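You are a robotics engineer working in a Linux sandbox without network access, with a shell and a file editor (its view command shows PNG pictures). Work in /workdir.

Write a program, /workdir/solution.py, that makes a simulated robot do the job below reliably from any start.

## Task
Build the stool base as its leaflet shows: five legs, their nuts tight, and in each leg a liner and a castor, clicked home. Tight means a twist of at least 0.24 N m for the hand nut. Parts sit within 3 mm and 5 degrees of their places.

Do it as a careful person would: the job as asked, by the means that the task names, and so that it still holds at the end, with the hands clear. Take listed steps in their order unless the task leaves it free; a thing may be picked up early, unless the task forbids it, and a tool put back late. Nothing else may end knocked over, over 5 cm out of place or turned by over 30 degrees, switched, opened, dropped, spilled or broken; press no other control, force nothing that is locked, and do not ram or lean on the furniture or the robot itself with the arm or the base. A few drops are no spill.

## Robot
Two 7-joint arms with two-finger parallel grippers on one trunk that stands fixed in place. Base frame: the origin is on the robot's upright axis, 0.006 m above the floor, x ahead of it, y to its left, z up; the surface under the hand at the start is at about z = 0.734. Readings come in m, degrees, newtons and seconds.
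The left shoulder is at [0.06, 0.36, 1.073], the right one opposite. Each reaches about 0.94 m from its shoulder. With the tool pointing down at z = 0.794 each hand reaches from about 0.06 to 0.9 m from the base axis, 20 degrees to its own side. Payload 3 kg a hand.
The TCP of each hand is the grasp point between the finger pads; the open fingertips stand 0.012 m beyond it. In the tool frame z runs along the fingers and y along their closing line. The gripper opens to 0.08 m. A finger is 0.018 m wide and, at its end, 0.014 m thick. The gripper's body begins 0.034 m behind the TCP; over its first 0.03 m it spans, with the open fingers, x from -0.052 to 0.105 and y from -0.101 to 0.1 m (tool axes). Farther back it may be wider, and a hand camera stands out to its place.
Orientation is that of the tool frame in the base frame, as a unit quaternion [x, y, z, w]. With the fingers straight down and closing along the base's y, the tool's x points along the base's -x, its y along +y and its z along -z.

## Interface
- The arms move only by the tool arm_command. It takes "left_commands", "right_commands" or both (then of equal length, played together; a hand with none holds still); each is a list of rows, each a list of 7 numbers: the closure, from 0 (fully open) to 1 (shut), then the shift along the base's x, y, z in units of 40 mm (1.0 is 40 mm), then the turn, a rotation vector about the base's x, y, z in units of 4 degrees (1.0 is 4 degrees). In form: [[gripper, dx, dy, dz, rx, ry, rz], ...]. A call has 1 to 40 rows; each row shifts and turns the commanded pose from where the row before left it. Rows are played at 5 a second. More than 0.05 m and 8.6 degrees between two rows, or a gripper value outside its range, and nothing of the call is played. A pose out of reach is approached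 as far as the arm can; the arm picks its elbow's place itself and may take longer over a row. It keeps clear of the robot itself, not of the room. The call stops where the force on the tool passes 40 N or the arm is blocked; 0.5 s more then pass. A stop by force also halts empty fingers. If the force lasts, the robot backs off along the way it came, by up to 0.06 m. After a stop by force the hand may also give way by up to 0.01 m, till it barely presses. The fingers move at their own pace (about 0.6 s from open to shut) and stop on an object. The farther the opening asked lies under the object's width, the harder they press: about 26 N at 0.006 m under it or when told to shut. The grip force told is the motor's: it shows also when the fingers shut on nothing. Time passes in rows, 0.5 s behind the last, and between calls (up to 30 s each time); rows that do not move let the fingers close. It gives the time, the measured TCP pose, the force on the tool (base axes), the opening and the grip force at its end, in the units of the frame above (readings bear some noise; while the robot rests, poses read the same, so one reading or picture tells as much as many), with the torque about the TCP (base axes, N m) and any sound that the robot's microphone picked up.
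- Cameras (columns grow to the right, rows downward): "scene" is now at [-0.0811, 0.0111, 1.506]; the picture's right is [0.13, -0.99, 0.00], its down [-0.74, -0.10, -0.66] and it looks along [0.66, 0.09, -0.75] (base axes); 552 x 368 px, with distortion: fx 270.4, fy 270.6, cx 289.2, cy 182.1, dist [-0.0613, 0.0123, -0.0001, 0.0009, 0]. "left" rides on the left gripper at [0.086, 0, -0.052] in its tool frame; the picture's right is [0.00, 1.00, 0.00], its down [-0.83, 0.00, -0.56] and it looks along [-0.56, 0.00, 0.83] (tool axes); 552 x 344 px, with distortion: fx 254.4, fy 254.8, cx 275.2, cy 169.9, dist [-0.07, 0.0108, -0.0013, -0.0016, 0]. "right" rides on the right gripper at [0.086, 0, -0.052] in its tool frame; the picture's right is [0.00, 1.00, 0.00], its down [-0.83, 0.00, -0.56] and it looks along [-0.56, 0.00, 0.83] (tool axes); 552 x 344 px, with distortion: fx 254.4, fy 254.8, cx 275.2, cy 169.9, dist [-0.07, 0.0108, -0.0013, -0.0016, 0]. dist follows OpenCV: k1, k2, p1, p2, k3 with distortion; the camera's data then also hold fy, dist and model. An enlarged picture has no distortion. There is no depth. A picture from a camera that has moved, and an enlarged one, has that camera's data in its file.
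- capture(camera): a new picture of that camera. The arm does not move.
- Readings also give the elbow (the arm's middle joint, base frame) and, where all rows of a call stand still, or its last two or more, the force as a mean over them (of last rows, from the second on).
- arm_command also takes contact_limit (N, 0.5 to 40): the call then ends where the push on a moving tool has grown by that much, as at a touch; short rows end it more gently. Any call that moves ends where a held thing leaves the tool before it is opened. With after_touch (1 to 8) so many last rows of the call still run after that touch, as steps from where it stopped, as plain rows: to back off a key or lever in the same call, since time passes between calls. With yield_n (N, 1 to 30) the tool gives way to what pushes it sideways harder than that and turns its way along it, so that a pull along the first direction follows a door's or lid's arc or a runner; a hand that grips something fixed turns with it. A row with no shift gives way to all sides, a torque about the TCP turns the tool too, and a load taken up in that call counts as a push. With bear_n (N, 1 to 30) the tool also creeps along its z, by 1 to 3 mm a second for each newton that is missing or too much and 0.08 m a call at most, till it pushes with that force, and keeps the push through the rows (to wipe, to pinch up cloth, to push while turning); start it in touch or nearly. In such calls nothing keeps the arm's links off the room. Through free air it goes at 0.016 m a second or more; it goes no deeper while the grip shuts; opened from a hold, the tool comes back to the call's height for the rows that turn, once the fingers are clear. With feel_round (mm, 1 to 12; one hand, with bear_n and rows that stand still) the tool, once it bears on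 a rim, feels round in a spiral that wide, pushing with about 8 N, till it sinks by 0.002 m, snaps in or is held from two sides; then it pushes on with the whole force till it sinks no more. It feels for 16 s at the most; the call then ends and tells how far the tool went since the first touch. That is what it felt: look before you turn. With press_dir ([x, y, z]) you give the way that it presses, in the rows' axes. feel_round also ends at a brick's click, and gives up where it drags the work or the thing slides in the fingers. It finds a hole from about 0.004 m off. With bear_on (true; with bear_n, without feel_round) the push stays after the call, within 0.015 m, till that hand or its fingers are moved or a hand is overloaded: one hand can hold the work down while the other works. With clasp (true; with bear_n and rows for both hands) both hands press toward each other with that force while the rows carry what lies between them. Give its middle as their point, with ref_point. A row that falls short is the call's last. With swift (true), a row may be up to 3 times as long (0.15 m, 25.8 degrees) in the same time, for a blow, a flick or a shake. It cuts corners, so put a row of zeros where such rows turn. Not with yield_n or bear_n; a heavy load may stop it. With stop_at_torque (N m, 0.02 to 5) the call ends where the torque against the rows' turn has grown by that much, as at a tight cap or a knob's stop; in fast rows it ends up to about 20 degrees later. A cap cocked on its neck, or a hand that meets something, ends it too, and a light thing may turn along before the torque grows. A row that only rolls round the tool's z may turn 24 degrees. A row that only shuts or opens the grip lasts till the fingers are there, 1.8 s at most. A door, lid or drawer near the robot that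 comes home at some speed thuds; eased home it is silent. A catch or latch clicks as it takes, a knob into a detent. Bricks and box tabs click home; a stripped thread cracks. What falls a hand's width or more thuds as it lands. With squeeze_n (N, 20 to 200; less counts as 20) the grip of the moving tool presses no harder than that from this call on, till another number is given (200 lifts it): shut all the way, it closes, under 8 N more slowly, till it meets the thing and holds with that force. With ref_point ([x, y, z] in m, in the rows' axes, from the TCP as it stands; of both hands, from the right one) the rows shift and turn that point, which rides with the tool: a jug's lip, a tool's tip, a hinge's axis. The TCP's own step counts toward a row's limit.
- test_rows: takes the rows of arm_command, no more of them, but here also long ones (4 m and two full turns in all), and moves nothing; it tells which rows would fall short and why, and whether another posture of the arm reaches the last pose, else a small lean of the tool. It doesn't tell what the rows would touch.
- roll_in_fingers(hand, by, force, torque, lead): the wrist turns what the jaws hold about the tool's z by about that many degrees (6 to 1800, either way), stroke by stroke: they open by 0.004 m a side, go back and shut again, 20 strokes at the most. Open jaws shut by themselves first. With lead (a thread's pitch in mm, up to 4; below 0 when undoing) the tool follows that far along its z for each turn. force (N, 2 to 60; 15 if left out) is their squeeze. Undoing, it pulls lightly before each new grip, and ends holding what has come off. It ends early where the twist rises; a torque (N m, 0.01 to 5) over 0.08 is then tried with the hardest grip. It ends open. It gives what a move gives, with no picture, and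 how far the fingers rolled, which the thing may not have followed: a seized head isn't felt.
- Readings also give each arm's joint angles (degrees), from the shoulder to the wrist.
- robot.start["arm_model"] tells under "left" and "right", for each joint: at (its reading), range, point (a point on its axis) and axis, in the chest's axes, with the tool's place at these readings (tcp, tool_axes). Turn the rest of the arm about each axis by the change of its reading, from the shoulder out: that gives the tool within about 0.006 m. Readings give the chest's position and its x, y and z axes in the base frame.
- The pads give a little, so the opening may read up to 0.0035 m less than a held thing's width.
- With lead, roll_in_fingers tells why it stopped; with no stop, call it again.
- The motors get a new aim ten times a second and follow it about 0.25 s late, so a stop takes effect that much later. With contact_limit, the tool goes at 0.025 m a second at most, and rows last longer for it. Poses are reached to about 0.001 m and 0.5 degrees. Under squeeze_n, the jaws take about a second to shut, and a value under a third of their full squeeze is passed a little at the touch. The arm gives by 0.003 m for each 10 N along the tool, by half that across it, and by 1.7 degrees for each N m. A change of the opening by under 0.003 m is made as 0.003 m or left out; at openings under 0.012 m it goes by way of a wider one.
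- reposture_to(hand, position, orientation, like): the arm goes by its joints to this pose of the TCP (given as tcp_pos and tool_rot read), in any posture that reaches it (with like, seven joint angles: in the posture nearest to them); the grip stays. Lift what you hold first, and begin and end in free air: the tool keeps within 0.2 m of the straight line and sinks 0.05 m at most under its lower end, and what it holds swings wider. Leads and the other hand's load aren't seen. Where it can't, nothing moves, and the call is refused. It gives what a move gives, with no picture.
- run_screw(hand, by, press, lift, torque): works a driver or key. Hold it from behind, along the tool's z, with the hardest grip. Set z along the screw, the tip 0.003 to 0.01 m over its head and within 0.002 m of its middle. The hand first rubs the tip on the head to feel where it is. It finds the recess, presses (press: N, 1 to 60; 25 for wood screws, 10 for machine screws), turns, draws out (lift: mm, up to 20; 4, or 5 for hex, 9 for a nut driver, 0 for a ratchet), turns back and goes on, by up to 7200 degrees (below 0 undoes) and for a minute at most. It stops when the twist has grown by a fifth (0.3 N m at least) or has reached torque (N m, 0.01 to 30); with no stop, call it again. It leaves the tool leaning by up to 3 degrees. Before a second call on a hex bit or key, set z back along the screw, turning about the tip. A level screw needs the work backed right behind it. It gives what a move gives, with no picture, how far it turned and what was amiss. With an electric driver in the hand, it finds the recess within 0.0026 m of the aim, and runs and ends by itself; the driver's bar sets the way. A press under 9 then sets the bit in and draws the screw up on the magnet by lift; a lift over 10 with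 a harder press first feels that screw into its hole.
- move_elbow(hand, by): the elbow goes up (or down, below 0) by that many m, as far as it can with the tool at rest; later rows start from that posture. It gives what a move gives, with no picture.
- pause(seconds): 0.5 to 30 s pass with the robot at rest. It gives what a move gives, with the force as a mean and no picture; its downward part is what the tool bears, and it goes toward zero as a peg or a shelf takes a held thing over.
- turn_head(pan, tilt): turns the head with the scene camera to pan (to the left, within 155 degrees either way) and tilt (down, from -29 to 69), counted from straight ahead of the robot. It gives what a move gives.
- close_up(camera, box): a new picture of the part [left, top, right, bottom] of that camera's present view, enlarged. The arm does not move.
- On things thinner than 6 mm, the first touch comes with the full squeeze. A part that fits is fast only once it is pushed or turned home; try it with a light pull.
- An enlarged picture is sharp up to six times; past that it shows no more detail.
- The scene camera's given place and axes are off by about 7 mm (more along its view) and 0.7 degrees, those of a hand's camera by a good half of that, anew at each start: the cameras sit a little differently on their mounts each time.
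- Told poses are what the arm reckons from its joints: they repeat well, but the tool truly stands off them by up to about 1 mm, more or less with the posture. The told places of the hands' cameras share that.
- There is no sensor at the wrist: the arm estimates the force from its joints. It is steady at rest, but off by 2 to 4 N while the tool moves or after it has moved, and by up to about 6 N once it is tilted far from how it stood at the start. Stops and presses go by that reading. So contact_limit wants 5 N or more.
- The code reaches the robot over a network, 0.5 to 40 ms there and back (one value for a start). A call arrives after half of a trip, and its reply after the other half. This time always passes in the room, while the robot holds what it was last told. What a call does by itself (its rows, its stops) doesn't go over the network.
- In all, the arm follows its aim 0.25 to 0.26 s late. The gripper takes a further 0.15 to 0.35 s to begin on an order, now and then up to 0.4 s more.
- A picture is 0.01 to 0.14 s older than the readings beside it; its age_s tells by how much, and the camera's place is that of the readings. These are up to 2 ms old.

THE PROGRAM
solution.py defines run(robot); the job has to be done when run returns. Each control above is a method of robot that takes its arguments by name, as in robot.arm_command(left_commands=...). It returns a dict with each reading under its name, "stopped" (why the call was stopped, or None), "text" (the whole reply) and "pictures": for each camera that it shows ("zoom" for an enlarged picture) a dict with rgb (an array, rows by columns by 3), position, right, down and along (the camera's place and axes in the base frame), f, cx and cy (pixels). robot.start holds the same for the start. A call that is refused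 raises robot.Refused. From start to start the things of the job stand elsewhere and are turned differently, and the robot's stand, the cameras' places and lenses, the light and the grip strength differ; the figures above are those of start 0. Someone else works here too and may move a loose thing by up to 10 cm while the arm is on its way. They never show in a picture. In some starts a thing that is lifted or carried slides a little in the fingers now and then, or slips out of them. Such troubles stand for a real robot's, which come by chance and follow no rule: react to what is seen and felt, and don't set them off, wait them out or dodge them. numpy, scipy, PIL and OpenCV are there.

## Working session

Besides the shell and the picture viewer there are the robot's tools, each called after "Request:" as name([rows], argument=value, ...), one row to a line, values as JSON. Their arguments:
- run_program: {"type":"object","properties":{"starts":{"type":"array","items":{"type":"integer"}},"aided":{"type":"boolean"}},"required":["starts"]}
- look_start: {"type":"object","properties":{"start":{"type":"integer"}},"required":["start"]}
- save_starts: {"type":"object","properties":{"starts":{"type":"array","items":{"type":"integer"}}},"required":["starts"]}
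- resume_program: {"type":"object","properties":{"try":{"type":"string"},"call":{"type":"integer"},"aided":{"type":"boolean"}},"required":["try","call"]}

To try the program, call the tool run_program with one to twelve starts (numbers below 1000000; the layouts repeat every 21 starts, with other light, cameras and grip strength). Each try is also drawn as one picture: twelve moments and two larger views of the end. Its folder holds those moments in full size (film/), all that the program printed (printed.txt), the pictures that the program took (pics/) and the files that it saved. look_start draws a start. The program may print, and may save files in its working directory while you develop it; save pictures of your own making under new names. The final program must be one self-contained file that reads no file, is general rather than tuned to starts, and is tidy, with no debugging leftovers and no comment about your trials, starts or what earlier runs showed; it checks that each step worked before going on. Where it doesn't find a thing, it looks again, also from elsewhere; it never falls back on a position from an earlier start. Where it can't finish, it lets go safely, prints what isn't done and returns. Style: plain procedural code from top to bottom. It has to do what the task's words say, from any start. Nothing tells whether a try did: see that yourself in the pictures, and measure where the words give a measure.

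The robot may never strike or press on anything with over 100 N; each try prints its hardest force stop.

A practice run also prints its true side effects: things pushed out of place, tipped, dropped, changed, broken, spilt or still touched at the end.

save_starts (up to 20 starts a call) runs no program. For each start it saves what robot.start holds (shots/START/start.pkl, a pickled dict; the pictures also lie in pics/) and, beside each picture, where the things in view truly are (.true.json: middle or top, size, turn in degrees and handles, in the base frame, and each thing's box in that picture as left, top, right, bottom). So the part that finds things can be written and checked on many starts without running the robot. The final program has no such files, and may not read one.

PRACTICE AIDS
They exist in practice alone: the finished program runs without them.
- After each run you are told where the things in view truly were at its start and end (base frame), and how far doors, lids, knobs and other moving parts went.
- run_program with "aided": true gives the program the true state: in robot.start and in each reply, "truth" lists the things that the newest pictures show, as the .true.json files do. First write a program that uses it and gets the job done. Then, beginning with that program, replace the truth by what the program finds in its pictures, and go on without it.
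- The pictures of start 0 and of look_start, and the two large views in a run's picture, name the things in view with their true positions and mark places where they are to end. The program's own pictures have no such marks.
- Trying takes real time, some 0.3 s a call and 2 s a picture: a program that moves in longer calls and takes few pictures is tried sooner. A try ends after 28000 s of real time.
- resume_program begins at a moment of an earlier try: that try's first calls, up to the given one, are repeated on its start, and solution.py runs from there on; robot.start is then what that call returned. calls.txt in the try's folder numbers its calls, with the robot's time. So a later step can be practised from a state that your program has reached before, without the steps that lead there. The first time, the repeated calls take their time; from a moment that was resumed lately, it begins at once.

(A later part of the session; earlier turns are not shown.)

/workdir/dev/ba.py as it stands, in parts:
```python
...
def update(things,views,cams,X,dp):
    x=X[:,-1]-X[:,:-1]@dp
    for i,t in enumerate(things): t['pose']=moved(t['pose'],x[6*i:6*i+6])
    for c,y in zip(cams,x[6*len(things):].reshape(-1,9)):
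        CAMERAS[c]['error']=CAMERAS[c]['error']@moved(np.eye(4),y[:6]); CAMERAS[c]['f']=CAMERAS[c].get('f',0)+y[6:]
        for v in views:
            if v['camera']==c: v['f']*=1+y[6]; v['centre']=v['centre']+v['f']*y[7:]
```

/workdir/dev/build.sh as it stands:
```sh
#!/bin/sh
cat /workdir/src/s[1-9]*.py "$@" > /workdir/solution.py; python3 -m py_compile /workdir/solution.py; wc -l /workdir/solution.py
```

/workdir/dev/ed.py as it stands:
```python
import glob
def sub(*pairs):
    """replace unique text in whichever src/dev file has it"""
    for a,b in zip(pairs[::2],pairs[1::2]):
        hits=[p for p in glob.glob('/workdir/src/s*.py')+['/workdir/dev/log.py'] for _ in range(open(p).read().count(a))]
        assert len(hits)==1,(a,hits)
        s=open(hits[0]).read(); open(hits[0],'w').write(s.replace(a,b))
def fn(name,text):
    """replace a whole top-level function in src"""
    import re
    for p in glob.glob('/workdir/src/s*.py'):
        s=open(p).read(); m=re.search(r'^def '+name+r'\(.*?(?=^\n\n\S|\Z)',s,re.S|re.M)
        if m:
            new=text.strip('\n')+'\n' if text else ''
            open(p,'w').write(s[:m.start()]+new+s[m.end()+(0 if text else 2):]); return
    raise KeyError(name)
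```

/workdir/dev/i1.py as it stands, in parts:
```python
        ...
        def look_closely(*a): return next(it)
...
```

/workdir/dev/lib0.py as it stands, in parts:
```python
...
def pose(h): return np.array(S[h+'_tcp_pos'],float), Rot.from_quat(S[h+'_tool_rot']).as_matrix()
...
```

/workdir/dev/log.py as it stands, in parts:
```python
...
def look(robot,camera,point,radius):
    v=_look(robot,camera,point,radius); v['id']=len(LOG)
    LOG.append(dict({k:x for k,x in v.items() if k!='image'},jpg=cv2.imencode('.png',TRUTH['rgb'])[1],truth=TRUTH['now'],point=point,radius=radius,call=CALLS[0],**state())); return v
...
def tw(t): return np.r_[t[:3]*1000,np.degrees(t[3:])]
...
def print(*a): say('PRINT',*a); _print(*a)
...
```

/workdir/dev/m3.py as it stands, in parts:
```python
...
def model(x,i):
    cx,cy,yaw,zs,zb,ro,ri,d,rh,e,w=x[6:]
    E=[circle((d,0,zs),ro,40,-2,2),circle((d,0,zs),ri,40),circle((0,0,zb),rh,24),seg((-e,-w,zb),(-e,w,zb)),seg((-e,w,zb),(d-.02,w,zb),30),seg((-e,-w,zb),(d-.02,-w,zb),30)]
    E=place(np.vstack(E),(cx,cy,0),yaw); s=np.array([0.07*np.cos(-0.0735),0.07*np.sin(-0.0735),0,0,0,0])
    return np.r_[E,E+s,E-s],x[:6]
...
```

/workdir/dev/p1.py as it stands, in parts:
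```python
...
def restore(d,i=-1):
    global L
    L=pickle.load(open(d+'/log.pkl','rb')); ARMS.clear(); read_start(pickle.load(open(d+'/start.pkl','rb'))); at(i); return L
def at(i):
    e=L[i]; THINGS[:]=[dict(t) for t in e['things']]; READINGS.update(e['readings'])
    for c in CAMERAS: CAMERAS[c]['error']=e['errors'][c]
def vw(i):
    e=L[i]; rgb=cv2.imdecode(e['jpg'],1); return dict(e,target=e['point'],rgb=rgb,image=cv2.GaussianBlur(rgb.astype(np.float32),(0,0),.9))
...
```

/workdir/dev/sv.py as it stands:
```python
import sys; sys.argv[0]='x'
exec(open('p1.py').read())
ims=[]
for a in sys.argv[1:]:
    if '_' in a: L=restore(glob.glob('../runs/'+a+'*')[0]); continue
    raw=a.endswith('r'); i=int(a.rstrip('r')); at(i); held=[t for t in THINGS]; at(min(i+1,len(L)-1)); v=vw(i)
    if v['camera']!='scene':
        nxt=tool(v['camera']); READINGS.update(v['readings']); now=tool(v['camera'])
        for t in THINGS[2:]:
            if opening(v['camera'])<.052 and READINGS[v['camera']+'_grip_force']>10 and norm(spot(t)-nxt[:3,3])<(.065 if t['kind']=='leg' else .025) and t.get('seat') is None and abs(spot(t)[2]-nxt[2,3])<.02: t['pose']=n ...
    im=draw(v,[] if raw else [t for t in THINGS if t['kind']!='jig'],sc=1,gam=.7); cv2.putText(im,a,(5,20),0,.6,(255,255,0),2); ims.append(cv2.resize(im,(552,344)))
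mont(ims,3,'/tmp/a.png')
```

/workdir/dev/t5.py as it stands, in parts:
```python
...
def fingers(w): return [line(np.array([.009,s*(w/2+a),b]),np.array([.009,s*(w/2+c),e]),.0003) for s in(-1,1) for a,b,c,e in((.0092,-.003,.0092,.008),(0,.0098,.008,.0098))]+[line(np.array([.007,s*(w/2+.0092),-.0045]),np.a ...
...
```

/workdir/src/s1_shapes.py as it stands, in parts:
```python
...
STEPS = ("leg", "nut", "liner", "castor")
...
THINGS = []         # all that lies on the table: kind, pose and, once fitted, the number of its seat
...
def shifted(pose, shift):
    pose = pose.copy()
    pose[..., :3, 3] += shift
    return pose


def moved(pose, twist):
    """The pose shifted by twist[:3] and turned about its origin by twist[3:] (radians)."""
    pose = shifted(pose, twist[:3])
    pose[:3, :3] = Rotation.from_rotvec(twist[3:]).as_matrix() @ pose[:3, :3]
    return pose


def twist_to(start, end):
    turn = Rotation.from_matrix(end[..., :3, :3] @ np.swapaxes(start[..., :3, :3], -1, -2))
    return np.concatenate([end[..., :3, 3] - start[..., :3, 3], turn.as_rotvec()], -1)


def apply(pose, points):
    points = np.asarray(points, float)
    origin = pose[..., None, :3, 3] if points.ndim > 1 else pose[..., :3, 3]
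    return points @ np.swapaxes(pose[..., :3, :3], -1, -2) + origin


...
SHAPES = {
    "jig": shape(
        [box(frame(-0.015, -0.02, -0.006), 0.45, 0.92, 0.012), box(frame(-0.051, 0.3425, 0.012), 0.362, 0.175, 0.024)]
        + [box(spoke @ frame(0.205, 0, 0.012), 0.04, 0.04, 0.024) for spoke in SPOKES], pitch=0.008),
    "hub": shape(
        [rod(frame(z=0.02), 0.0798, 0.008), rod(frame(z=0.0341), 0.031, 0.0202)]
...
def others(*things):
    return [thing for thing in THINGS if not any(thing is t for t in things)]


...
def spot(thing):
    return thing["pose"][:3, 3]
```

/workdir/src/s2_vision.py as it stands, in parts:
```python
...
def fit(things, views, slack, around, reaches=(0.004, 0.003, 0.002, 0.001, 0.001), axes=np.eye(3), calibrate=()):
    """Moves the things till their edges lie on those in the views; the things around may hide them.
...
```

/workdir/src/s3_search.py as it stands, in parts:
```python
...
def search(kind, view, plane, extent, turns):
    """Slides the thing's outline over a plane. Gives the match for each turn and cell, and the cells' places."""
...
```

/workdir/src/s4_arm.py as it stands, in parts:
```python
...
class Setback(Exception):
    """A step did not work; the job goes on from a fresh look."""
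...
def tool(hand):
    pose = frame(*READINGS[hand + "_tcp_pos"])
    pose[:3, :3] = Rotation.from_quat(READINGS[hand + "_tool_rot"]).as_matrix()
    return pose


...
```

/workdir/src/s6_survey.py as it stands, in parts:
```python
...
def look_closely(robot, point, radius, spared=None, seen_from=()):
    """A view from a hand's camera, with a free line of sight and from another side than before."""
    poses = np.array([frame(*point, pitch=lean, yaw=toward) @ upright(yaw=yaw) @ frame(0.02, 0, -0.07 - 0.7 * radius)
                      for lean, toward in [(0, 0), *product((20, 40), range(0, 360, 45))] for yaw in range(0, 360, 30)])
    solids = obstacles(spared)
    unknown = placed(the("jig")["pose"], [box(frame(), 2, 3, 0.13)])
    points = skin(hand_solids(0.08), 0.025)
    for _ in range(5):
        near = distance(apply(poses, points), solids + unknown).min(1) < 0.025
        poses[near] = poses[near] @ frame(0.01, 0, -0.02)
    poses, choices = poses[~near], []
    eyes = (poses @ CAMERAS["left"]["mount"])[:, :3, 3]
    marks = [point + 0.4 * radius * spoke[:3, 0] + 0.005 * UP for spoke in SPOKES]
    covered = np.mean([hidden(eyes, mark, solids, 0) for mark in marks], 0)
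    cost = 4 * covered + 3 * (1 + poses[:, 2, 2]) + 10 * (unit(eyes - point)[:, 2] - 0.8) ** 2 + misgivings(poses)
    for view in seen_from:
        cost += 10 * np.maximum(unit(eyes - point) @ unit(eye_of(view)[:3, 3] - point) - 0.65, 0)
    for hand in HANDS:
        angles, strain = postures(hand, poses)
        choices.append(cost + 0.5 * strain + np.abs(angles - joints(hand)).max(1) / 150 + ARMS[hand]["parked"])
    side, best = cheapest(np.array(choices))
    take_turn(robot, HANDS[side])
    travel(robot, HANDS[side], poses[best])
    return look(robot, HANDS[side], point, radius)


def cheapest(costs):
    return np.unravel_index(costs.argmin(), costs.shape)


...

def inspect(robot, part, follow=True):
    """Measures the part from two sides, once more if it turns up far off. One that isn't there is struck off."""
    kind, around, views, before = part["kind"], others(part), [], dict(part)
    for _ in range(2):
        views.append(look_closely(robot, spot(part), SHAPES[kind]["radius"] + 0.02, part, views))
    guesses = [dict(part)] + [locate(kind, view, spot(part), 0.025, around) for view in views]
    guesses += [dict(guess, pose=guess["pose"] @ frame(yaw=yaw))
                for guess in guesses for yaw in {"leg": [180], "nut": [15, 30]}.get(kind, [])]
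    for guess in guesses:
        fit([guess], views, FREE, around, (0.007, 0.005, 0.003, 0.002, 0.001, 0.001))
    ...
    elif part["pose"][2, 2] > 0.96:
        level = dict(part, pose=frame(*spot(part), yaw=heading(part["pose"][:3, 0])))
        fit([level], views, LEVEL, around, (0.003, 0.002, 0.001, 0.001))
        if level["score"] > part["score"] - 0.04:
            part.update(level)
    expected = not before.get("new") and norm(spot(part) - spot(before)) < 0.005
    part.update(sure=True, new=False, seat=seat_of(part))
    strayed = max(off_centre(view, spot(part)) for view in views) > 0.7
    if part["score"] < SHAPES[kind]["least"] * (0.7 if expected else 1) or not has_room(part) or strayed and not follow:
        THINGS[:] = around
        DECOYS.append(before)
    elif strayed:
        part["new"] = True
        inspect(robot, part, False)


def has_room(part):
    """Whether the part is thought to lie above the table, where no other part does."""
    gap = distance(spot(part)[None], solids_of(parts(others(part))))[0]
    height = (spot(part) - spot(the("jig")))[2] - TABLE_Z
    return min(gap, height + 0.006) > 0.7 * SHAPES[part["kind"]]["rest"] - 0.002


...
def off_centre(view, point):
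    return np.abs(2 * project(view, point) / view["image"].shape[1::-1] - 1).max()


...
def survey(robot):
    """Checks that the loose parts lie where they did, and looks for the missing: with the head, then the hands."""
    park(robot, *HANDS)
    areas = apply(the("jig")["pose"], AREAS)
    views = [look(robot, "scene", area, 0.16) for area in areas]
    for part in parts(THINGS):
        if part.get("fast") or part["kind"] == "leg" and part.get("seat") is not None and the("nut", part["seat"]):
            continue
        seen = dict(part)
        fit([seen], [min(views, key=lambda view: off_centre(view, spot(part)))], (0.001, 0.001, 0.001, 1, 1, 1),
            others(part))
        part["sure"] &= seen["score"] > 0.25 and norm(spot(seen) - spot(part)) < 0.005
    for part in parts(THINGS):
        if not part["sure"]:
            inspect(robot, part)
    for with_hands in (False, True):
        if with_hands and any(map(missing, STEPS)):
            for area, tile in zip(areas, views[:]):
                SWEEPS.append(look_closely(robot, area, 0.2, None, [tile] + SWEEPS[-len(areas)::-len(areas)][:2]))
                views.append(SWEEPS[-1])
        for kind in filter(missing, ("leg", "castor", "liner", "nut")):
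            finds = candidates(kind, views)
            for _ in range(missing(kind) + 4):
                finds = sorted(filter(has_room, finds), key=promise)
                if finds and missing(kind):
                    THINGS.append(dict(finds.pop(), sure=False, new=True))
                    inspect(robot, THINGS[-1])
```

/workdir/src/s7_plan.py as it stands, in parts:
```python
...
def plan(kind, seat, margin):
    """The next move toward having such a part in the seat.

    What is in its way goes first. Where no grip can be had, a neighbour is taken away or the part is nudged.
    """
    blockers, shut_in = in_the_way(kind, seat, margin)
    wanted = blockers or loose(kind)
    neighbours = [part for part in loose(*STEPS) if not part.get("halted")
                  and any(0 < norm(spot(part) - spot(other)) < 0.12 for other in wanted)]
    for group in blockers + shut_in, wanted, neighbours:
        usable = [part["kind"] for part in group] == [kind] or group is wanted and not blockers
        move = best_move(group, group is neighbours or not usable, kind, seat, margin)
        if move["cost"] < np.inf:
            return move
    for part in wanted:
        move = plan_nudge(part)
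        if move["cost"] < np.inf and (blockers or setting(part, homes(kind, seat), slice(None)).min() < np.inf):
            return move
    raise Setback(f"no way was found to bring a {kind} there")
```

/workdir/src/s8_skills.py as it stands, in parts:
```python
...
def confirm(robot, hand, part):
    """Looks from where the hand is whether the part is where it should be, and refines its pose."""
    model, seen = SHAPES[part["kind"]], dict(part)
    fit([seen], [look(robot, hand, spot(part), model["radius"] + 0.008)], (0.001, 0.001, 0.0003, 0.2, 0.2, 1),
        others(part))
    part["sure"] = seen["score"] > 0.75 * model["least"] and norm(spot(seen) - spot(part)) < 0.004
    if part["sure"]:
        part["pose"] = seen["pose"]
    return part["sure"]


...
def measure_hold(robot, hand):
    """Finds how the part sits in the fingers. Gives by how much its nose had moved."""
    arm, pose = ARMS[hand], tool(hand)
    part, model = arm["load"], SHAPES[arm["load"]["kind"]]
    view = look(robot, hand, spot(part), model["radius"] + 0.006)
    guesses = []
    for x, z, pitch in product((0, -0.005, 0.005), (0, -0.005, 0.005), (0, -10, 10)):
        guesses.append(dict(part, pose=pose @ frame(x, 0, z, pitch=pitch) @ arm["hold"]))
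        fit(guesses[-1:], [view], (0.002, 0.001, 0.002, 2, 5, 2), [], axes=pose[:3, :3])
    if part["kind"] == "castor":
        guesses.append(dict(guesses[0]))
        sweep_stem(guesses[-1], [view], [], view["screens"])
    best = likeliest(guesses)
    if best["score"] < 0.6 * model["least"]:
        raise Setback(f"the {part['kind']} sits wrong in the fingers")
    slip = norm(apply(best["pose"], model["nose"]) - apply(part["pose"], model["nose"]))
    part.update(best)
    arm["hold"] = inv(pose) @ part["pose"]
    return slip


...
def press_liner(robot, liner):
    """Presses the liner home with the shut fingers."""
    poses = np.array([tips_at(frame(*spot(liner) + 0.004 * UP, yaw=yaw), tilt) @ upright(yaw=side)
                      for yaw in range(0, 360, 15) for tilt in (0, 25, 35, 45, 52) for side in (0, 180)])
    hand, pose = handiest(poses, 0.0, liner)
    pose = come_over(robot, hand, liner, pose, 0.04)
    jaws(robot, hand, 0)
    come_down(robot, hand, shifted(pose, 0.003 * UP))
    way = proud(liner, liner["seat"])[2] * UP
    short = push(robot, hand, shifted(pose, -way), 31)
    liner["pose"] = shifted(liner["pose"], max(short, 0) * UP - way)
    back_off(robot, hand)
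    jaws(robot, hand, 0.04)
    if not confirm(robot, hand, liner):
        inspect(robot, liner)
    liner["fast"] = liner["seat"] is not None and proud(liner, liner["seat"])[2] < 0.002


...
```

```bash
cd /workdir/dev; cat al.py; python3 al.py 027 2>&1 | tail -40; grep "skew v" ../runs/027*/out.txt | sed 's/.*start//; s/.out.txt: *[0-9.]* #[0-9]*//; s/  */ /g' | cut -c1-130 | grep -E "^(79|3018|3017|2141|3015)"; python3 sv.py 027_start3018 90 92 118 90r 92r 118r
```

```text
import sys; A=sys.argv[1:]; sys.argv=['x']
exec(open('p1.py').read())
import re
np.set_printoptions(precision=1)
for d in sorted(sum((glob.glob('../runs/'+a+'*') for a in A),[])):
    restore(d); txt=open(d+'/out.txt').read(); print(d[8:])
    for blk in re.findall(r'PLAN nut \d.*?DONE nut \d',txt,re.S):
        ids=[int(i) for i in re.findall(r'sight v(\d+)',blk)][-2:]
        if not ids: continue
        at(ids[-1]); vs=[vw(i) for i in ids]; hub=the('hub'); held=min(loose('nut'),key=lambda t:norm(spot(t)-spot(hub))); O=others(held); J=the('jig')['pose']
        fit([hub],vs,(.002,.002,.0005,.01,.01,3),O,(.004,.003,.002,.001,.001))
        out=[]
        for s in range(5):
            g=the('leg',s); fit([g],vs,(.002,.002,.0005,.01,.01,3),O,(.005,.004,.003,.002,.001,.001))
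            r=inv(home('leg',s))@g['pose']; out.append('%4.1f/%4.1f%s'%(r[1,3]*1000,heading(r[:3,0]),' ' if g['score']>.4 and g['seen']>80 else '?'))
        print('  ',blk[5:10],'hub',tw(inv(J)@hub['pose'])[[0,1,5]],'%.2f'%hub['score'],*out)
   nut 1 hub [ 0.2 -0.3  0.1] 0.68  0.4/-0.2  -1.1/-1.7   0.2/ 0.9?  0.6/-0.1? -0.5/-0.6 
   nut 0 hub [-0.3 -0.3 -0.5] 0.57  0.1/ 0.1  -2.1/-0.1   0.7/ 0.1?  0.6/ 0.5?  0.9/-0.6 
027_start3013
   nut 2 hub [-1.  -0.1 -0.1] 0.70  0.8/ 0.8?  0.2/-0.3  -0.4/-0.1   0.2/ 2.1  -1.4/ 0.2 
   nut 3 hub [-0.6 -0.1 -0.2] 0.67 -0.0/ 0.7?  0.1/-0.1  -1.1/-0.7  -1.5/-0.1  -0.7/ 0.3 
   nut 4 hub [-0.3 -0.2  0.1] 0.69 -1.6/-0.8  -2.1/-1.6   0.1/ 0.3  -0.5/-1.5  -0.3/-1.2 
   nut 1 hub [-1.2  0.1  0.2] 0.73 -0.9/-0.5  -0.9/-0.5   0.6/-0.4? -0.5/-0.7? -0.6/-0.6?
   nut 0 hub [-0.6 -0.1  0.1] 0.54 -1.3/-0.5  -1.8/-1.0   0.1/-0.7? -0.8/-1.0? -1.0/-1.2 
027_start3014
   nut 2 hub [-0.3 -0.9 -0. ] 0.67 -0.8/-1.2  -0.8/-0.4   1.4/-0.3  -0.1/ 0.2  -1.7/-0.4 
   nut 3 hub [-0.5 -0.4 -0.2] 0.69  1.3/ 1.0   0.9/-2.1?  2.6/-0.8  -0.8/ 0.0   0.4/-0.1 
   nut 4 hub [-0.2 -0.5 -0.2] 0.73  1.9/-0.6  -0.4/ 0.1?  1.9/-0.9   0.8/ 0.5   0.9/ 0.3 
   nut 1 hub [-0.7 -0.6  0.1] 0.64 -0.1/ 0.4  -1.5/-0.8   1.6/ 0.3  -0.8/-0.1? -0.8/-0.2?
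   nut 0 hub [-0.1 -0.7 -0.4] 0.62  1.4/ 0.6  -0.1/-0.8   0.5/-0.1   1.0/ 0.2?  1.1/-0.1?
027_start3015
   nut 2 hub [-0.3 -0.6  0.1] 0.69  0.4/ 0.8  -0.4/ 0.1  -0.1/-0.3   0.5/ 0.1  -0.7/ 0.4?
   nut 3 hub [-0.2 -0.6 -0.5] 0.68  1.1/ 1.5   1.6/ 0.7   0.7/-0.2   2.1/ 0.8   1.1/ 1.4 
   nut 4 hub [-0.2  0.2 -0.3] 0.61  0.9/ 1.6  -0.2/ 0.9   0.3/ 0.2?  0.3/-0.2   1.0/ 0.6 
   nut 1 hub [-0.7 -0.8  0.2] 0.75 -0.8/-0.2  -1.0/ 0.1   0.2/ 0.9? -1.0/-0.3  -0.3/ 0.5?
   nut 0 hub [-0.6 -0.7 -0.1] 0.54  0.6/ 0.9  -0.8/ 0.6? -0.1/-0.5? -0.2/-0.3   0.8/-0.1 
027_start3016
027_start3017
   nut 2 hub [ 1.3  1.4 -0.6] 0.65  1.4/-0.0  -0.5/-0.5  -0.1/ 0.1  -0.2/-0.5  -0.3/-0.1 
   nut 3 hub [ 0.5  1.9 -1.2] 0.60  2.8/ 1.8   0.9/ 1.3?  3.2/-0.6   1.2/ 0.4  -0.9/-0.4?
   nut 4 hub [ 0.3  1.3 -1.4] 0.66  4.2/-0.9   1.3/ 0.2?  3.0/-0.1   2.4/ 0.3   2.1/ 0.4 
   nut 1 hub [ 1.4  1.2 -0. ] 0.70 -0.1/-0.7  -2.6/-1.2   1.1/-0.1   0.4/ 0.6?  1.7/ 1.1?
   nut 0 hub [0.9 0.6 2. ] 0.64 -5.2/-3.2  -4.3/-0.9? -4.5/-1.4  -4.5/-1.7? -4.7/-1.5?
027_start3018
   nut 2 hub [ 0.6  0.2 -0.1] 0.65  0.6/-0.1? -0.6/-0.9  -1.8/-0.8  -1.5/-0.4  -0.1/ 0.2 
   nut 3 hub [ 0.   0.3 -0.5] 0.68  2.3/ 0.3?  0.5/ 0.8  -1.3/-1.3  -0.3/-0.1  -0.4/ 0.2 
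   nut 4 hub [ 0.2  0.1 -0.7] 0.68  0.9/ 0.4   0.9/ 1.4  -1.7/-0.5   0.0/-0.3?  0.2/-0.5 
   nut 1 hub [ 0.3  0.5 -0.5] 0.63  1.9/ 0.5   0.8/ 1.2  -0.7/-0.4?  0.9/ 0.1   0.6/-0.7 
   nut 0 hub [ 0.2 -0.2  1.1] 0.62 -3.1/-1.6  -3.0/-1.4  -5.3/-3.4  -3.1/-1.8? -3.6/-2.7?
027_start3020
027_start79
   nut 2 hub [-0.5 -1.1  0.8] 0.61 -0.4/-0.6  -2.5/-1.0  -0.3/-0.7  -0.6/-0.7  -2.9/-1.2?
   nut 3 hub [-0.6 -0.8 -0.9] 0.64  4.0/ 2.2   0.3/ 0.8?  2.3/-1.3   3.2/ 1.2   1.3/ 0.6 
   nut 4 hub [-0.7 -0.5 -0.5] 0.66  3.1/ 1.2   0.5/-0.1?  2.3/-0.0   0.9/-0.8   1.8/ 0.3 
   nut 1 hub [-1.1 -0.5  0.2] 0.66  1.3/ 0.6  -1.1/-0.5   0.6/ 0.0  -1.3/-1.0? -0.5/-0.5?
   nut 0 hub [-0.  -0.5  0.1] 0.62  1.0/ 0.9  -0.6/ 0.0   0.8/ 0.9  -0.6/-0.3?  0.3/-0.0?
2141 skew v111 2 -2.4 score 0.68 hub 0.66 [-0.7 -0.2 0.3] centre -1.3 [-0.6] err [ 1.7 -0.6 -0.2] tilt 0/0
2141 skew v123 3 -1.5 score 0.71 hub 0.66 [-0.6 0. 0.3] centre -0.7 [0.2 0.2] err [ 0.4 0.2 -0.1] tilt 0/0
2141 skew v135 4 -2.2 score 0.65 hub 0.68 [-0.6 0.2 0.5] centre -0.7 [ 0.1 0. -0.1] err [0.1 0.6 0.1] tilt 1/0
2141 skew v147 1 -3.2 score 0.60 hub 0.68 [-0.5 0.2 0.1] centre -1.3 [-0.2 0.4 -0.3 -0.2] err [ 0.9 -1.2 0.5] tilt 0/0
2141 skew v158 1 -0.7 score 0.65 hub 0.69 [-0.5 -0.4 -0.5] centre -0.4 [ 0.1 0.7 -0.2 -0.6] err [-0.1 0.5 0.7] tilt 0/0
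2141 skew v170 0 1.9 score 0.72 hub 0.69 [-0.3 0.3 -0.7] centre 0.7 [ 0. 0.2 -0. -0.3 0.1] err [-0.1 -0.1 -0.1] tilt 0/0
3015 skew v116 2 -0.3 score 0.67 hub 0.68 [-0.6 -0.7 -0.2] centre -0.2 [-0.3] err [ 0.8 -1.1 -0.2] tilt 0/0
3015 skew v128 3 3.7 score 0.66 hub 0.69 [ 0.1 -0.5 -0.2] centre 2.3 [0.1 0.3] err [ 0.1 -0.1 -0. ] tilt 0/0
3015 skew v139 3 -0.8 score 0.70 hub 0.69 [ 0.2 -0.1 -0.1] centre -0.6 [-0.1 0.1] err [-0.3 -0.9 -0.1] tilt 0/0
3015 skew v151 4 1.0 score 0.67 hub 0.72 [-0.1 -0.7 0.2] centre 0.7 [-0. 0.1 0. ] err [-0.2 -0.4 0.1] tilt 0/0
3015 skew v163 1 -0.4 score 0.70 hub 0.73 [-0.6 -0.6 0.1] centre -0.3 [0. 0.1 0. 0. ] err [-1. -0.3 1.4] tilt 0/0
3015 skew v175 0 0.4 score 0.79 hub 0.73 [-0.5 -0.6 0.1] centre -0.2 [-0.1 0. 0. 0.1 -0.1] err [-0.6 -0.3 0.6] tilt 0/0
3017 skew v116 2 0.7 score 0.61 hub 0.65 [ 0.2 -0.7 -0.1] centre 0.0 [0.2] err [ 0.2 -2.2 -0. ] tilt 0/0
3017 skew v128 3 0.2 score 0.66 hub 0.70 [-0.1 2.4 -0.6] centre 0.3 [ 0.3 -0.1] err [ 0.4 1.3 -0.1] tilt 0/0
3017 skew v140 4 -2.2 score 0.69 hub 0.65 [-0.6 0.9 -0. ] centre -0.9 [-0.1 0.1 -0.1] err [0. 1.3 0.6] tilt 0/0
3017 skew v152 1 -4.2 score 0.67 hub 0.66 [ 0. -0.6 0.5] centre -2.4 [ 0.1 0.2 0.3 -0.4] err [-0.9 -0.8 0.6] tilt 0/0
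3017 skew v163 1 -0.3 score 0.68 hub 0.67 [-0.1 -0.9 0.5] centre -0.8 [ 0.2 0.1 0.3 -0.3] err [-0.8 -1. 0.7] tilt 0/0
3017 skew v175 0 -0.8 score 0.72 hub 0.68 [ 0.6 0.2 -0.4] centre -0.6 [-0.3 0. -0.4 0.2 0.4] err [0.3 1.8 0.3] tilt 0/0
3018 skew v149 2 -2.7 score 0.58 hub 0.67 [-0.1 0.6 -0.5] centre -1.0 [-0.2] err [0.6 0.8 0.8] tilt 0/0
3018 skew v161 3 0.3 score 0.68 hub 0.67 [ 0.1 0.5 -0.6] centre 0.4 [-0.1 0.2] err [0.3 1.6 0.8] tilt 0/0
3018 skew v176 4 -1.8 score 0.62 hub 0.67 [-0.2 0.5 -0.1] centre -0.7 [-0. -0.1 0.3] err [-0.2 0.7 0.7] tilt 1/0
3018 skew v188 1 -1.0 score 0.64 hub 0.60 [-0.2 -0.3 0.2] centre -0.6 [-0.3 -0.3 -0.3 1.1] err [-0.3 -0.7 0.5] tilt 1/0
3018 skew v200 0 0.4 score 0.61 hub 0.72 [ 0. 0.5 -0.3] centre -0.1 [ 0.3 -0.4 -0.1 0.2 -0. ] err [0.1 1.5 0.8] tilt 0/0
79 skew v123 2 0.7 score 0.65 hub 0.67 [-0.5 -0.5 -0.8] centre 0.6 [-0.1] err [ 1.5 -0.3 -0.6] tilt 0/0
79 skew v135 3 4.8 score 0.66 hub 0.67 [-0.2 -0.9 -0.7] centre 2.6 [0.2 0.1] err [1.1 0.8 0.4] tilt 1/0
79 skew v146 3 -0.7 score 0.70 hub 0.67 [-0.5 -0.6 -0.3] centre 0.1 [0. 0.2] err [0.4 0.6 0.2] tilt 0/0
79 skew v158 4 0.2 score 0.63 hub 0.67 [-0.3 -0.6 0.2] centre 0.1 [0.2 0.4 0. ] err [-0.2 0.6 0. ] tilt 0/0
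79 skew v170 1 -2.4 score 0.60 hub 0.67 [-0.2 -0.7 -0.1] centre -1.0 [-0.1 -0.6 0.1 0.3] err [-0.9 -0.9 0.1] tilt 0/0
79 skew v182 0 3.0 score 0.70 hub 0.72 [-0.7 -0.2 0. ] centre 1.1 [-0.1 -0. 0.2 -0.1 0.1] err [-1.2 -0.6 -0. ] tilt 0/0
79 skew v193 0 -0.7 score 0.67 hub 0.71 [-0.5 -0.2 0. ] centre -0.7 [-0. -0.2 0.2 -0.1 0.1] err [-0. 0.2 0.1] tilt 0/0
```

View /tmp/a.png

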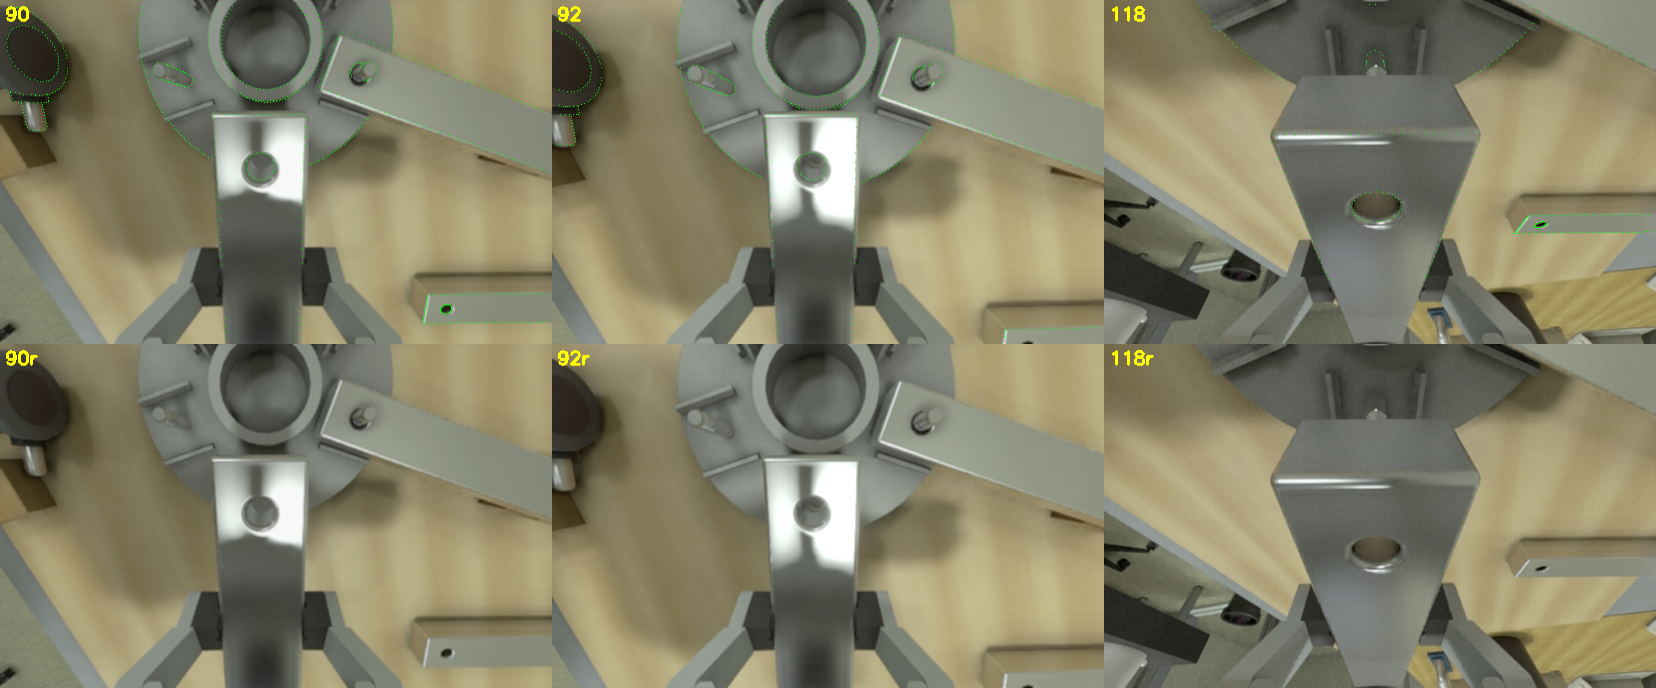

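```bash
cd /workdir/dev; cat > q.py <<'E'
import glob,re,numpy as np
from collections import Counter
C={}
for d in sorted(glob.glob('../runs/02[467]_*')):
    kind=None
    for l in open(d+'/out.txt'):
        m=re.search(r'PLAN \w+ \d (\w+).*-> (\w+)',l)
        if m: kind=m[1]; n=0; P=l
        m=re.search(r'hold v(\d+) score ([\d.]+) n\d+ \[(.*?)\].*err \[(.*?)\] tilt (\d+)/(\d+)',l)
        if m:
            n+=1; e=np.array(m[4].split(),float); tw=np.array(m[3].split(),float)
            if np.abs(e).max()>15: continue
            df=abs(int(m[5])-int(m[6])); C.setdefault(kind,Counter())[df]+=1
            if kind=='leg' and n<=2 and (df>=2 or abs(tw[4])>1.8): print(d[8:],n,m[1],m[2],tw,m[5],m[6],re.search(r'grip.*?cam\S+',P)[0].replace('  ',' '))
print(C)
E
python3 q.py | sed 's/  */ /g'
```

```text
024_start1003 1 111 0.56 [-0. -0. 0.7 1.7 1. 0. ] 2 0 grip [-30. 0. 3.] 32 0 lean 0 cam-0.0
024_start1014 1 93 0.59 [ 0.2 0.3 -2.1 0.5 -2.1 0.6] 2 0 grip [-31. 0. 4.] 32 0 lean 10 cam+0.2
024_start1014 2 95 0.53 [-0.2 -0.2 0.2 0.2 0.3 0. ] 0 2 grip [-31. 0. 4.] 32 0 lean 10 cam+0.2
024_start1016 1 122 0.66 [ 0.8 -0.2 2.5 0.7 1.7 -0.5] 2 0 grip [-31. 0. 4.] 32 0 lean 10 cam+0.2
024_start1016 1 128 0.58 [-0. 0.1 1.6 0.2 1.6 -0.7] 2 0 grip [-46. 0. 6.] 32 0 lean 30 cam+0.5
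024_start1016 1 134 0.56 [-0.8 -0.9 0.1 -0.9 -1.4 0.3] 2 0 grip [-47. 0. 5.] 32 0 lean 20 cam+0.3
024_start2107 1 108 0.66 [ 1.7 0.5 0.2 -0.2 1.4 -0.5] 2 0 grip [-30. 0. 3.] 32 0 lean 0 cam+0.0
024_start2107 2 116 0.64 [-1.1 -0.5 1.5 -0.4 2.6 0.5] 2 1 grip [-2. 0. 5.] 32 0 lean 20 cam+0.3
024_start2123 1 108 0.61 [ 2.8 0.3 1.7 0. 2. -0.4] 2 0 grip [-46. 0. 4.] 32 0 lean 10 cam+0.2
024_start2141 1 81 0.61 [ 0. 0.5 1.1 -0.2 1.6 -0.2] 2 0 grip [-30. 0. 3.] 32 0 lean 0 cam+0.0
024_start2160 1 91 0.56 [-0.8 0.8 -0.4 0.5 -2.9 -0.5] 3 0 grip [-32. 0. 5.] 32 0 lean 20 cam+0.3
024_start2160 2 93 0.54 [-0.1 -1.1 -0.7 -1.1 -0.2 0.4] 1 3 grip [-32. 0. 5.] 32 0 lean 20 cam+0.3
026_start1003 1 124 0.64 [ 0.2 0.2 -0.7 2.1 0.6 -0.5] 2 0 grip [-30. 0. 3.] 32 0 lean 0 cam+0.0
026_start2123 2 77 0.55 [-0.1 -0.6 0.5 -0.2 0.1 -0.1] 0 2 grip [-46. 0. 4.] 32 0 lean 10 cam+0.2
026_start2126 2 104 0.58 [-0.5 0.6 -0.3 0.9 -1.4 -0. ] 2 0 grip [-31. 0. 4.] 32 0 lean 10 cam+0.2
026_start2141 1 93 0.74 [ 0.8 0.1 -1.2 0.1 -2.1 -0.1] 2 0 grip [-44. 0. 6.] 32 0 lean 30 cam+0.5
026_start2160 1 84 0.56 [ 0.5 0.5 -0.3 -1.4 -0.5 0.2] 2 0 grip [-30. 0. 3.] 32 0 lean 0 cam-0.0
026_start2160 1 90 0.57 [-0.6 0.8 -0.3 0.2 -2.9 -0.1] 3 0 grip [-32. 0. 5.] 32 0 lean 20 cam+0.3
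026_start2160 2 92 0.53 [-0.7 -1. 0.2 -0.9 0.7 -0. ] 1 3 grip [-32. 0. 5.] 32 0 lean 20 cam+0.3
026_start2160 1 96 0.58 [-0.5 -1.3 4.2 -1.4 0.6 1.8] 1 7 grip [-32. 0. 11.] 32 3 lean 20 cam+0.3
026_start2160 2 98 0.58 [-0.1 0.1 1.2 -0.2 0.8 -0.1] 1 6 grip [-32. 0. 11.] 32 3 lean 20 cam+0.3
026_start3002 1 81 0.62 [ 2.7 -0.1 -1.2 0.7 1.2 0.2] 2 0 grip [-46. 0. 4.] 32 0 lean 10 cam+0.2
026_start3004 1 95 0.66 [-0.4 -0.2 -2.9 -0.1 -2.2 -0.4] 3 0 grip [-31. 0. 6.] 32 0 lean 30 cam+0.5
026_start3008 1 98 0.68 [ 1.1 -0. 0.5 -0.3 1.3 0.2] 2 0 grip [-59. 0. 4.] 32 0 lean 23 cam-0.1
026_start3008 2 100 0.68 [ 0. 0. -1.6 -0. -0.4 0.1] 0 2 grip [-59. 0. 4.] 32 0 lean 23 cam-0.1
026_start3008 1 123 0.67 [ 0.5 -0.5 -2.4 -0. -1.4 0.6] 2 0 grip [-31. 0. 4.] 32 0 lean 10 cam+0.2
026_start3012 1 86 0.57 [ 0.6 -0.3 0.1 1.9 -0.5 -0.1] 2 0 grip [-45. 0. 3.] 32 0 lean 0 cam+0.0
026_start3012 2 88 0.66 [ 0.3 -0. 0. 0.1 0.3 -0.2] 0 2 grip [-45. 0. 3.] 32 0 lean 0 cam+0.0
026_start3012 1 98 0.61 [ 0.5 -0.3 -0.6 2. -0.3 -0.2] 2 0 grip [-30. 0. 3.] 32 0 lean 0 cam+0.0
027_start1003 1 95 0.60 [ 1.3 0.3 -3.2 0.3 -3.2 -0.6] 3 0 grip [-32. 0. 5.] 32 0 lean 20 cam+0.3
027_start1003 2 97 0.55 [-0.6 -0.5 0.8 0.6 0.6 0.5] 1 3 grip [-32. 0. 5.] 32 0 lean 20 cam+0.3
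027_start2141 2 87 0.55 [ 0.7 -0.2 0.7 0.3 2.1 0.3] 2 1 grip [-47. 0. 5.] 32 0 lean 20 cam+0.3
027_start2141 1 91 0.48 [ 2.5 -0.3 8.3 -0.3 8.4 -0.3] 9 8 grip [-45. 0. 9.] 32 3 lean 0 cam+0.0
027_start3001 1 87 0.61 [ 0.6 0.5 -0.7 1.4 0.3 -0.5] 2 0 grip [-29. 0. 4.] 32 0 lean 10 cam-0.2
027_start3013 1 103 0.63 [-2.1 0.7 -1.1 -0.1 -2.4 -0.4] 2 0 grip [-32. 0. 5.] 32 0 lean 20 cam+0.3
027_start3017 2 75 0.68 [ 2.9 -0. 1.3 -0.8 2.4 0. ] 2 1 grip [-29. 0. 4.] 32 0 lean 10 cam-0.2
027_start3017 2 81 0.68 [-0.3 0.1 -0.4 0.1 -0.1 -0.1] 0 2 grip [-31. 0. 4.] 32 0 lean 10 cam+0.2
027_start3017 1 85 0.61 [-2.1 0.3 4.9 -0.2 1.3 -0.7] 2 0 grip [-31. 0. 6.] 32 0 lean 30 cam+0.5
027_start3017 2 87 0.58 [ 0.9 -0.3 -0.7 -0.4 3.2 0.1] 3 2 grip [-31. 0. 6.] 32 0 lean 30 cam+0.5
027_start3018 1 90 0.48 [-0.7 0.3 -2.1 0.3 -4.1 -0.4] 4 0 grip [-32. 0. 5.] 32 0 lean 20 cam+0.3
027_start3018 2 92 0.46 [ 0. -0.3 -0. -0.1 -0.3 0. ] 0 4 grip [-32. 0. 5.] 32 0 lean 20 cam+0.3
027_start79 1 97 0.57 [-0.9 0.5 -1.8 0.8 -1.7 -0.3] 2 0 grip [-32. 0. 5.] 32 0 lean 20 cam+0.3
027_start79 2 99 0.56 [ 0.1 -0.2 0.1 0.2 0.1 0. ] 0 2 grip [-32. 0. 5.] 32 0 lean 20 cam+0.3
{'leg': Counter({1: 183, 0: 159, 2: 34, 3: 6, 4: 6, 5: 3, 6: 1}), 'castor': Counter({0: 131, 1: 81, 2: 27, 3: 5, 5: 2, 6: 1}), 'nut': Counter({0: 126, 1: 61, 3: 10, 4: 6, 2: 2, 6: 1, 7: 1, 8: 1}), 'liner': Counter({0: 224, 1: 135, 7: 1})}
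```

```bash
cd /workdir/dev; cat > h1.py <<'E'
import sys,re; A=sys.argv[1:]; sys.argv=['x']
exec(open('p1.py').read())
R=[]
for d in sorted(sum((glob.glob('../runs/'+a+'*') for a in A),[])):
    L=restore(d); n=9
    for l in open(d+'/out.txt'):
        m=re.search(r'PLAN \w+ \d (\w+).*-> (\w+)',l)
        if m: kind=m[1]; n=0
        m=re.search(r'hold v(\d+) score ([\d.]+) n\d+ \[(.*?)\].*err \[(.*?)\] tilt (\d+)/(\d+)',l)
        if not m: continue
        n+=1
        if n>1 or np.abs(np.array(m[4].split(),float)).max()>15: continue
        i=int(m[1]); at(i); v=vw(i); part=min([t for t in THINGS if t['kind']==kind],key=lambda t:norm(spot(t)-L[i]['point']))
        g=dict(part); fit([g],[v],(0.002,0.001,0.002,0.1,0.1,0.1),[],axes=tool(v['camera'])[:3,:3])
        R.append((kind,float(m[2])-g['score'],int(m[5]),int(m[6]),np.degrees(np.arccos(g['pose'][2,2].clip(-1,1)))))
for k in STEPS:
    X=np.array([r[1:] for r in R if r[0]==k]); print(k,len(X),'free err %.2f locked err %.2f'%(np.abs(X[:,1]-X[:,2]).mean(),np.abs(X[:,3].round()-X[:,2]).mean()))
    print(' '.join('%.2f:%d/%d/%.0f'%tuple(x) for x in X[np.argsort(-X[:,0])] if x[0]>.04 or abs(x[3]-x[2])>1.5))
E
python3 h1.py 026 027
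```

```text
leg 115 free err 0.88 locked err 0.22
0.20:1/0/0 0.19:1/1/0 0.17:1/0/0 0.17:9/8/0 0.15:1/7/0 0.14:1/0/0 0.13:1/0/0 0.12:1/0/0 0.12:0/0/0 0.11:2/0/0 0.11:1/0/0 0.11:1/0/0 0.11:1/0/0 0.10:1/0/0 0.10:1/0/0 0.10:2/0/0 0.10:2/0/0 0.09:1/0/0 0.09:1/0/0 0.09:1/0/0 0.08:1/0/0 0.08:1/0/0 0.08:0/0/0 0.08:0/0/0 0.08:1/1/0 0.07:3/0/0 0.07:2/0/0 0.07:1/0/0 0.07:1/0/0 0.07:0/0/0 0.07:0/0/0 0.07:2/0/0 0.06:1/0/0 0.06:4/0/0 0.05:2/2/0 0.05:2/0/0 0.05:2/0/0 0.05:3/0/0 0.05:1/0/0 0.05:1/0/0 0.05:2/0/0 0.04:1/0/0 0.04:1/0/0 0.04:1/0/0 0.04:1/0/0 0.04:1/1/0 0.04:1/0/0 0.04:2/0/0
nut 68 free err 0.82 locked err 0.07
0.12:1/0/0 0.09:1/0/0 0.07:3/0/0 0.06:7/0/0 0.06:0/0/0 0.06:1/0/0 0.05:0/1/0 0.05:3/0/0 0.05:1/0/0
liner 112 free err 0.46 locked err 0.34
0.23:5/5/0 0.23:5/5/0 0.09:2/2/0 0.07:2/2/0 0.06:3/3/0 0.03:2/2/0
castor 88 free err 0.56 locked err 1.05
0.20:4/4/0 0.17:3/4/0 0.16:5/6/0 0.15:3/3/0 0.14:2/2/0 0.13:89/89/90 0.12:3/4/0 0.09:89/89/90 0.09:3/4/0 0.08:1/4/0 0.08:3/4/0 0.07:1/2/0 0.07:2/4/0 0.05:2/4/0 0.05:1/1/0 0.05:88/85/85 0.05:2/3/0 0.05:1/0/0 0.04:1/4/0 0.04:2/4/0 0.03:3/3/0 0.03:2/4/0 0.03:2/4/0 0.03:2/3/0 0.03:2/4/0 0.02:3/4/0
```

```bash
cd /workdir/dev; cat > e13.py <<'E'
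from ed import *
sub('''    side, best = cheapest(np.array(choices))
    take_turn''','''    if np.min(choices) == np.inf and radius < 0.6:
        return look_closely(robot, point, radius + 0.1, spared, seen_from)
    side, best = cheapest(np.array(choices))
    take_turn''',
'''def inspect(robot, part, follow=True):
    """Measures the part from two sides, once more if it turns up far off. One that isn't there is struck off."""''',
'''def seen_in(view, part, slack, **options):
    """A copy of the part, fitted to this view alone."""
    seen = dict(part)
    fit([seen], [view], slack, others(part), **options)
    return seen


def inspect(robot, part, follow=True):
    """Measures the part from two sides, once more if it turns up far off. Unless both show it, it is struck off."""''',
'''    if part["score"] < SHAPES[kind]["least"] * (0.7 if expected else 1) or not has_room(part) or strayed and not follow:
''','''    singles = [seen_in(view, part, [0.0005] * 3 + [0.3] * 3, reaches=(0.0015, 0.001)) for view in views]
    score = min((single["score"] for single in singles if single["seen"] > 0.2 * part["seen"]), default=0)
    if score < SHAPES[kind]["least"] * (0.6 if expected else 0.85) or not has_room(part) or strayed and not follow:
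''',
'''        seen = dict(part)
        fit([seen], [min(views, key=lambda view: off_centre(view, spot(part)))], (0.001, 0.001, 0.001, 1, 1, 1),
            others(part))
''','''        seen = seen_in(min(views, key=lambda view: off_centre(view, spot(part))), part, [0.001] * 3 + [1] * 3)
''',
'''    model, seen = SHAPES[part["kind"]], dict(part)
    fit([seen], [look(robot, hand, spot(part), model["radius"] + 0.008)], (0.001, 0.001, 0.0003, 0.2, 0.2, 1),
        others(part))
''','''    model = SHAPES[part["kind"]]
    seen = seen_in(look(robot, hand, spot(part), model["radius"] + 0.008), part, (0.001, 0.001, 0.0003, 0.2, 0.2, 1))
''',
'''    """Finds how the part sits in the fingers. Gives by how much its nose had moved."""''',
'''    """Finds how the part sits in the fingers. Gives by how much its nose had moved.

    The jaws square up a leg or a nut more exactly than a picture shows, so for these a slight turn is not believed.
    """''',
'''    slip = norm(apply(best''','''    if part["kind"] in ("leg", "nut") and norm(twist_to(part["pose"], best["pose"])[3:]) < np.radians(4.5):
        best = dict(part)
        fit([best], [view], (0.002, 0.001, 0.001, 0.1, 0.1, 0.1), [], axes=pose[:3, :3])
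    slip = norm(apply(best''',
'''shifted(pose, -way), 31)''','''shifted(pose, -way), 31 if way[2] > 0.001 else 26)''',
'''            return move
    raise Setback(f"no way''','''            return move
        part.update(sure=False, new=True)
    raise Setback(f"no way''')
E
python3 e13.py; sh build.sh log.py; grep -n "hold v" ../runs/02[4-7]*/out.txt | sed 's/  */ /g; s/\[ /[/' | awk -F'[][]' '{split($2,a," "); if (a[1]*a[1]+a[3]*a[3]>12) print}' | cut -c9-150 | head -40
```

```text
1844 /workdir/solution.py
024_start1003/out.txt:91: 654.7 #484 hold v132 score 0.64 n91 [-2.4 -0. 3.8 0.4 0.7 0.5] open 0.0318 err [-2.1 0.7 -4.6] tilt 1/0
024_start1016/out.txt:76: 629.6 #451 hold v136 score 0.63 n93 [-0.3 0.7 4.7 0.8 1.2 0.1] open 0.032 err [-0.8 1.1 -4.4] tilt 1/1
024_start1016/out.txt:83: 682.0 #509 hold v146 score 0.52 n90 [0.7 0.1 -5.9 -0.2 24.8 -0.1] open 0.031 err [ 101.1 -308.5 115.5] tilt 25/0
024_start1016/out.txt:84: 688.1 #512 hold v147 score 0.54 n95 [0.7 -0.7 5.3 -0.2 -24.5 0.1] open 0.031 err [ 115.9 -303.2 100.6] tilt 25/0
024_start2117/out.txt:306:1995.4 #1550 hold v250 score 0.77 n138 [-3.4 -0.3 4.4 0.5 0.2 0.6] open 0.0484 err [2.2 -373.1 5.8] tilt 89/0
024_start2123/out.txt:85: 627.9 #462 hold v128 score 0.67 n73 [-2.2 0.5 3.6 0.1 1.8 0.3] open 0.032 err [-0.4 0.6 -3.3] tilt 2/3
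024_start2123/out.txt:87: 634.1 #468 hold v130 score 0.73 n74 [6. -0.3 -1.6 0.1 -1.8 -0.3] open 0.032 err [-2.3 4.5 0.7] tilt 2/1
024_start2123/out.txt:88: 636.4 #471 hold v131 score 0.65 n82 [-7.5 0.4 1.1 0. 1.5 0.3] open 0.032 err [0.3 0. -3.7] tilt 1/3
024_start2141/out.txt:61: 468.9 #365 hold v95 score 0.58 n87 [-1.9 0.1 3. 0.3 0.9 -0.3] open 0.032 err [0.6 0.2 -2.8] tilt 1/1
024_start2141/out.txt:62: 472.9 #368 hold v96 score 0.67 n78 [2. 0.6 -3.5 0.2 0.3 -0.1] open 0.032 err [ 0.5 -0.1 0.8] tilt 1/1
026_start1016/out.txt:88: 703.6 #497 hold v140 score 0.62 n91 [-1.9 0.1 4.5 0.3 0. -0. ] open 0.032 err [-0.6 0.5 -4.2] tilt 0/0
026_start2123/out.txt:76: 533.0 #398 hold v98 score 0.68 n124 [-9.8 -0.2 11.4 0.8 0.9 -0.2] open 0.0313 err [0. -1.1 1.5] tilt 1/0
026_start2123/out.txt:350:2086.5 #1604 hold v263 score 0.46 n190 [-13.3 -1. 12.8 3.9 -1.4 1.8] open 0.0488 err [-123. -84.4 -41.8] tilt 89/0
026_start2160/out.txt:76: 525.5 #420 hold v96 score 0.58 n105 [-0.5 -1.3 4.2 -1.4 0.6 1.8] open 0.0323 err [-0.2 0.8 -0.9] tilt 1/7
026_start2160/out.txt:171:1089.5 #862 hold v162 score 0.37 n96 [-2.8 0.7 2.1 -2. -6.4 2. ] open 0.03 err [0.6 1.7 -1.2] tilt 7/0
026_start3004/out.txt:312:1942.7 #1561 hold v244 score 0.45 n172 [-4.2 -2.6 3.2 8.4 -3.5 5.4] open 0.049 err [-0.4 -1. 0.5] tilt 3/4
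027_start1003/out.txt:78: 607.5 #455 hold v101 score 0.63 n90 [-0.2 -0.1 3.9 0. 1. 0.3] open 0.0318 err [0.6 0.9 -4.4] tilt 1/0
027_start2141/out.txt:64: 507.6 #409 hold v91 score 0.48 n156 [2.5 -0.3 8.3 -0.3 8.4 -0.3] open 0.0317 err [0.6 0.4 0.1] tilt 9/8
027_start3017/out.txt:54: 438.8 #333 hold v85 score 0.61 n99 [-2.1 0.3 4.9 -0.2 1.3 -0.7] open 0.032 err [-0.2 -1. -5.5] tilt 2/0
027_start3018/out.txt:86: 647.5 #578 hold v106 score 0.61 n103 [2.5 -0.7 6.2 -0.9 11.9 0.1] open 0.0319 err [ 0. -0. 1.9] tilt 12/12
```

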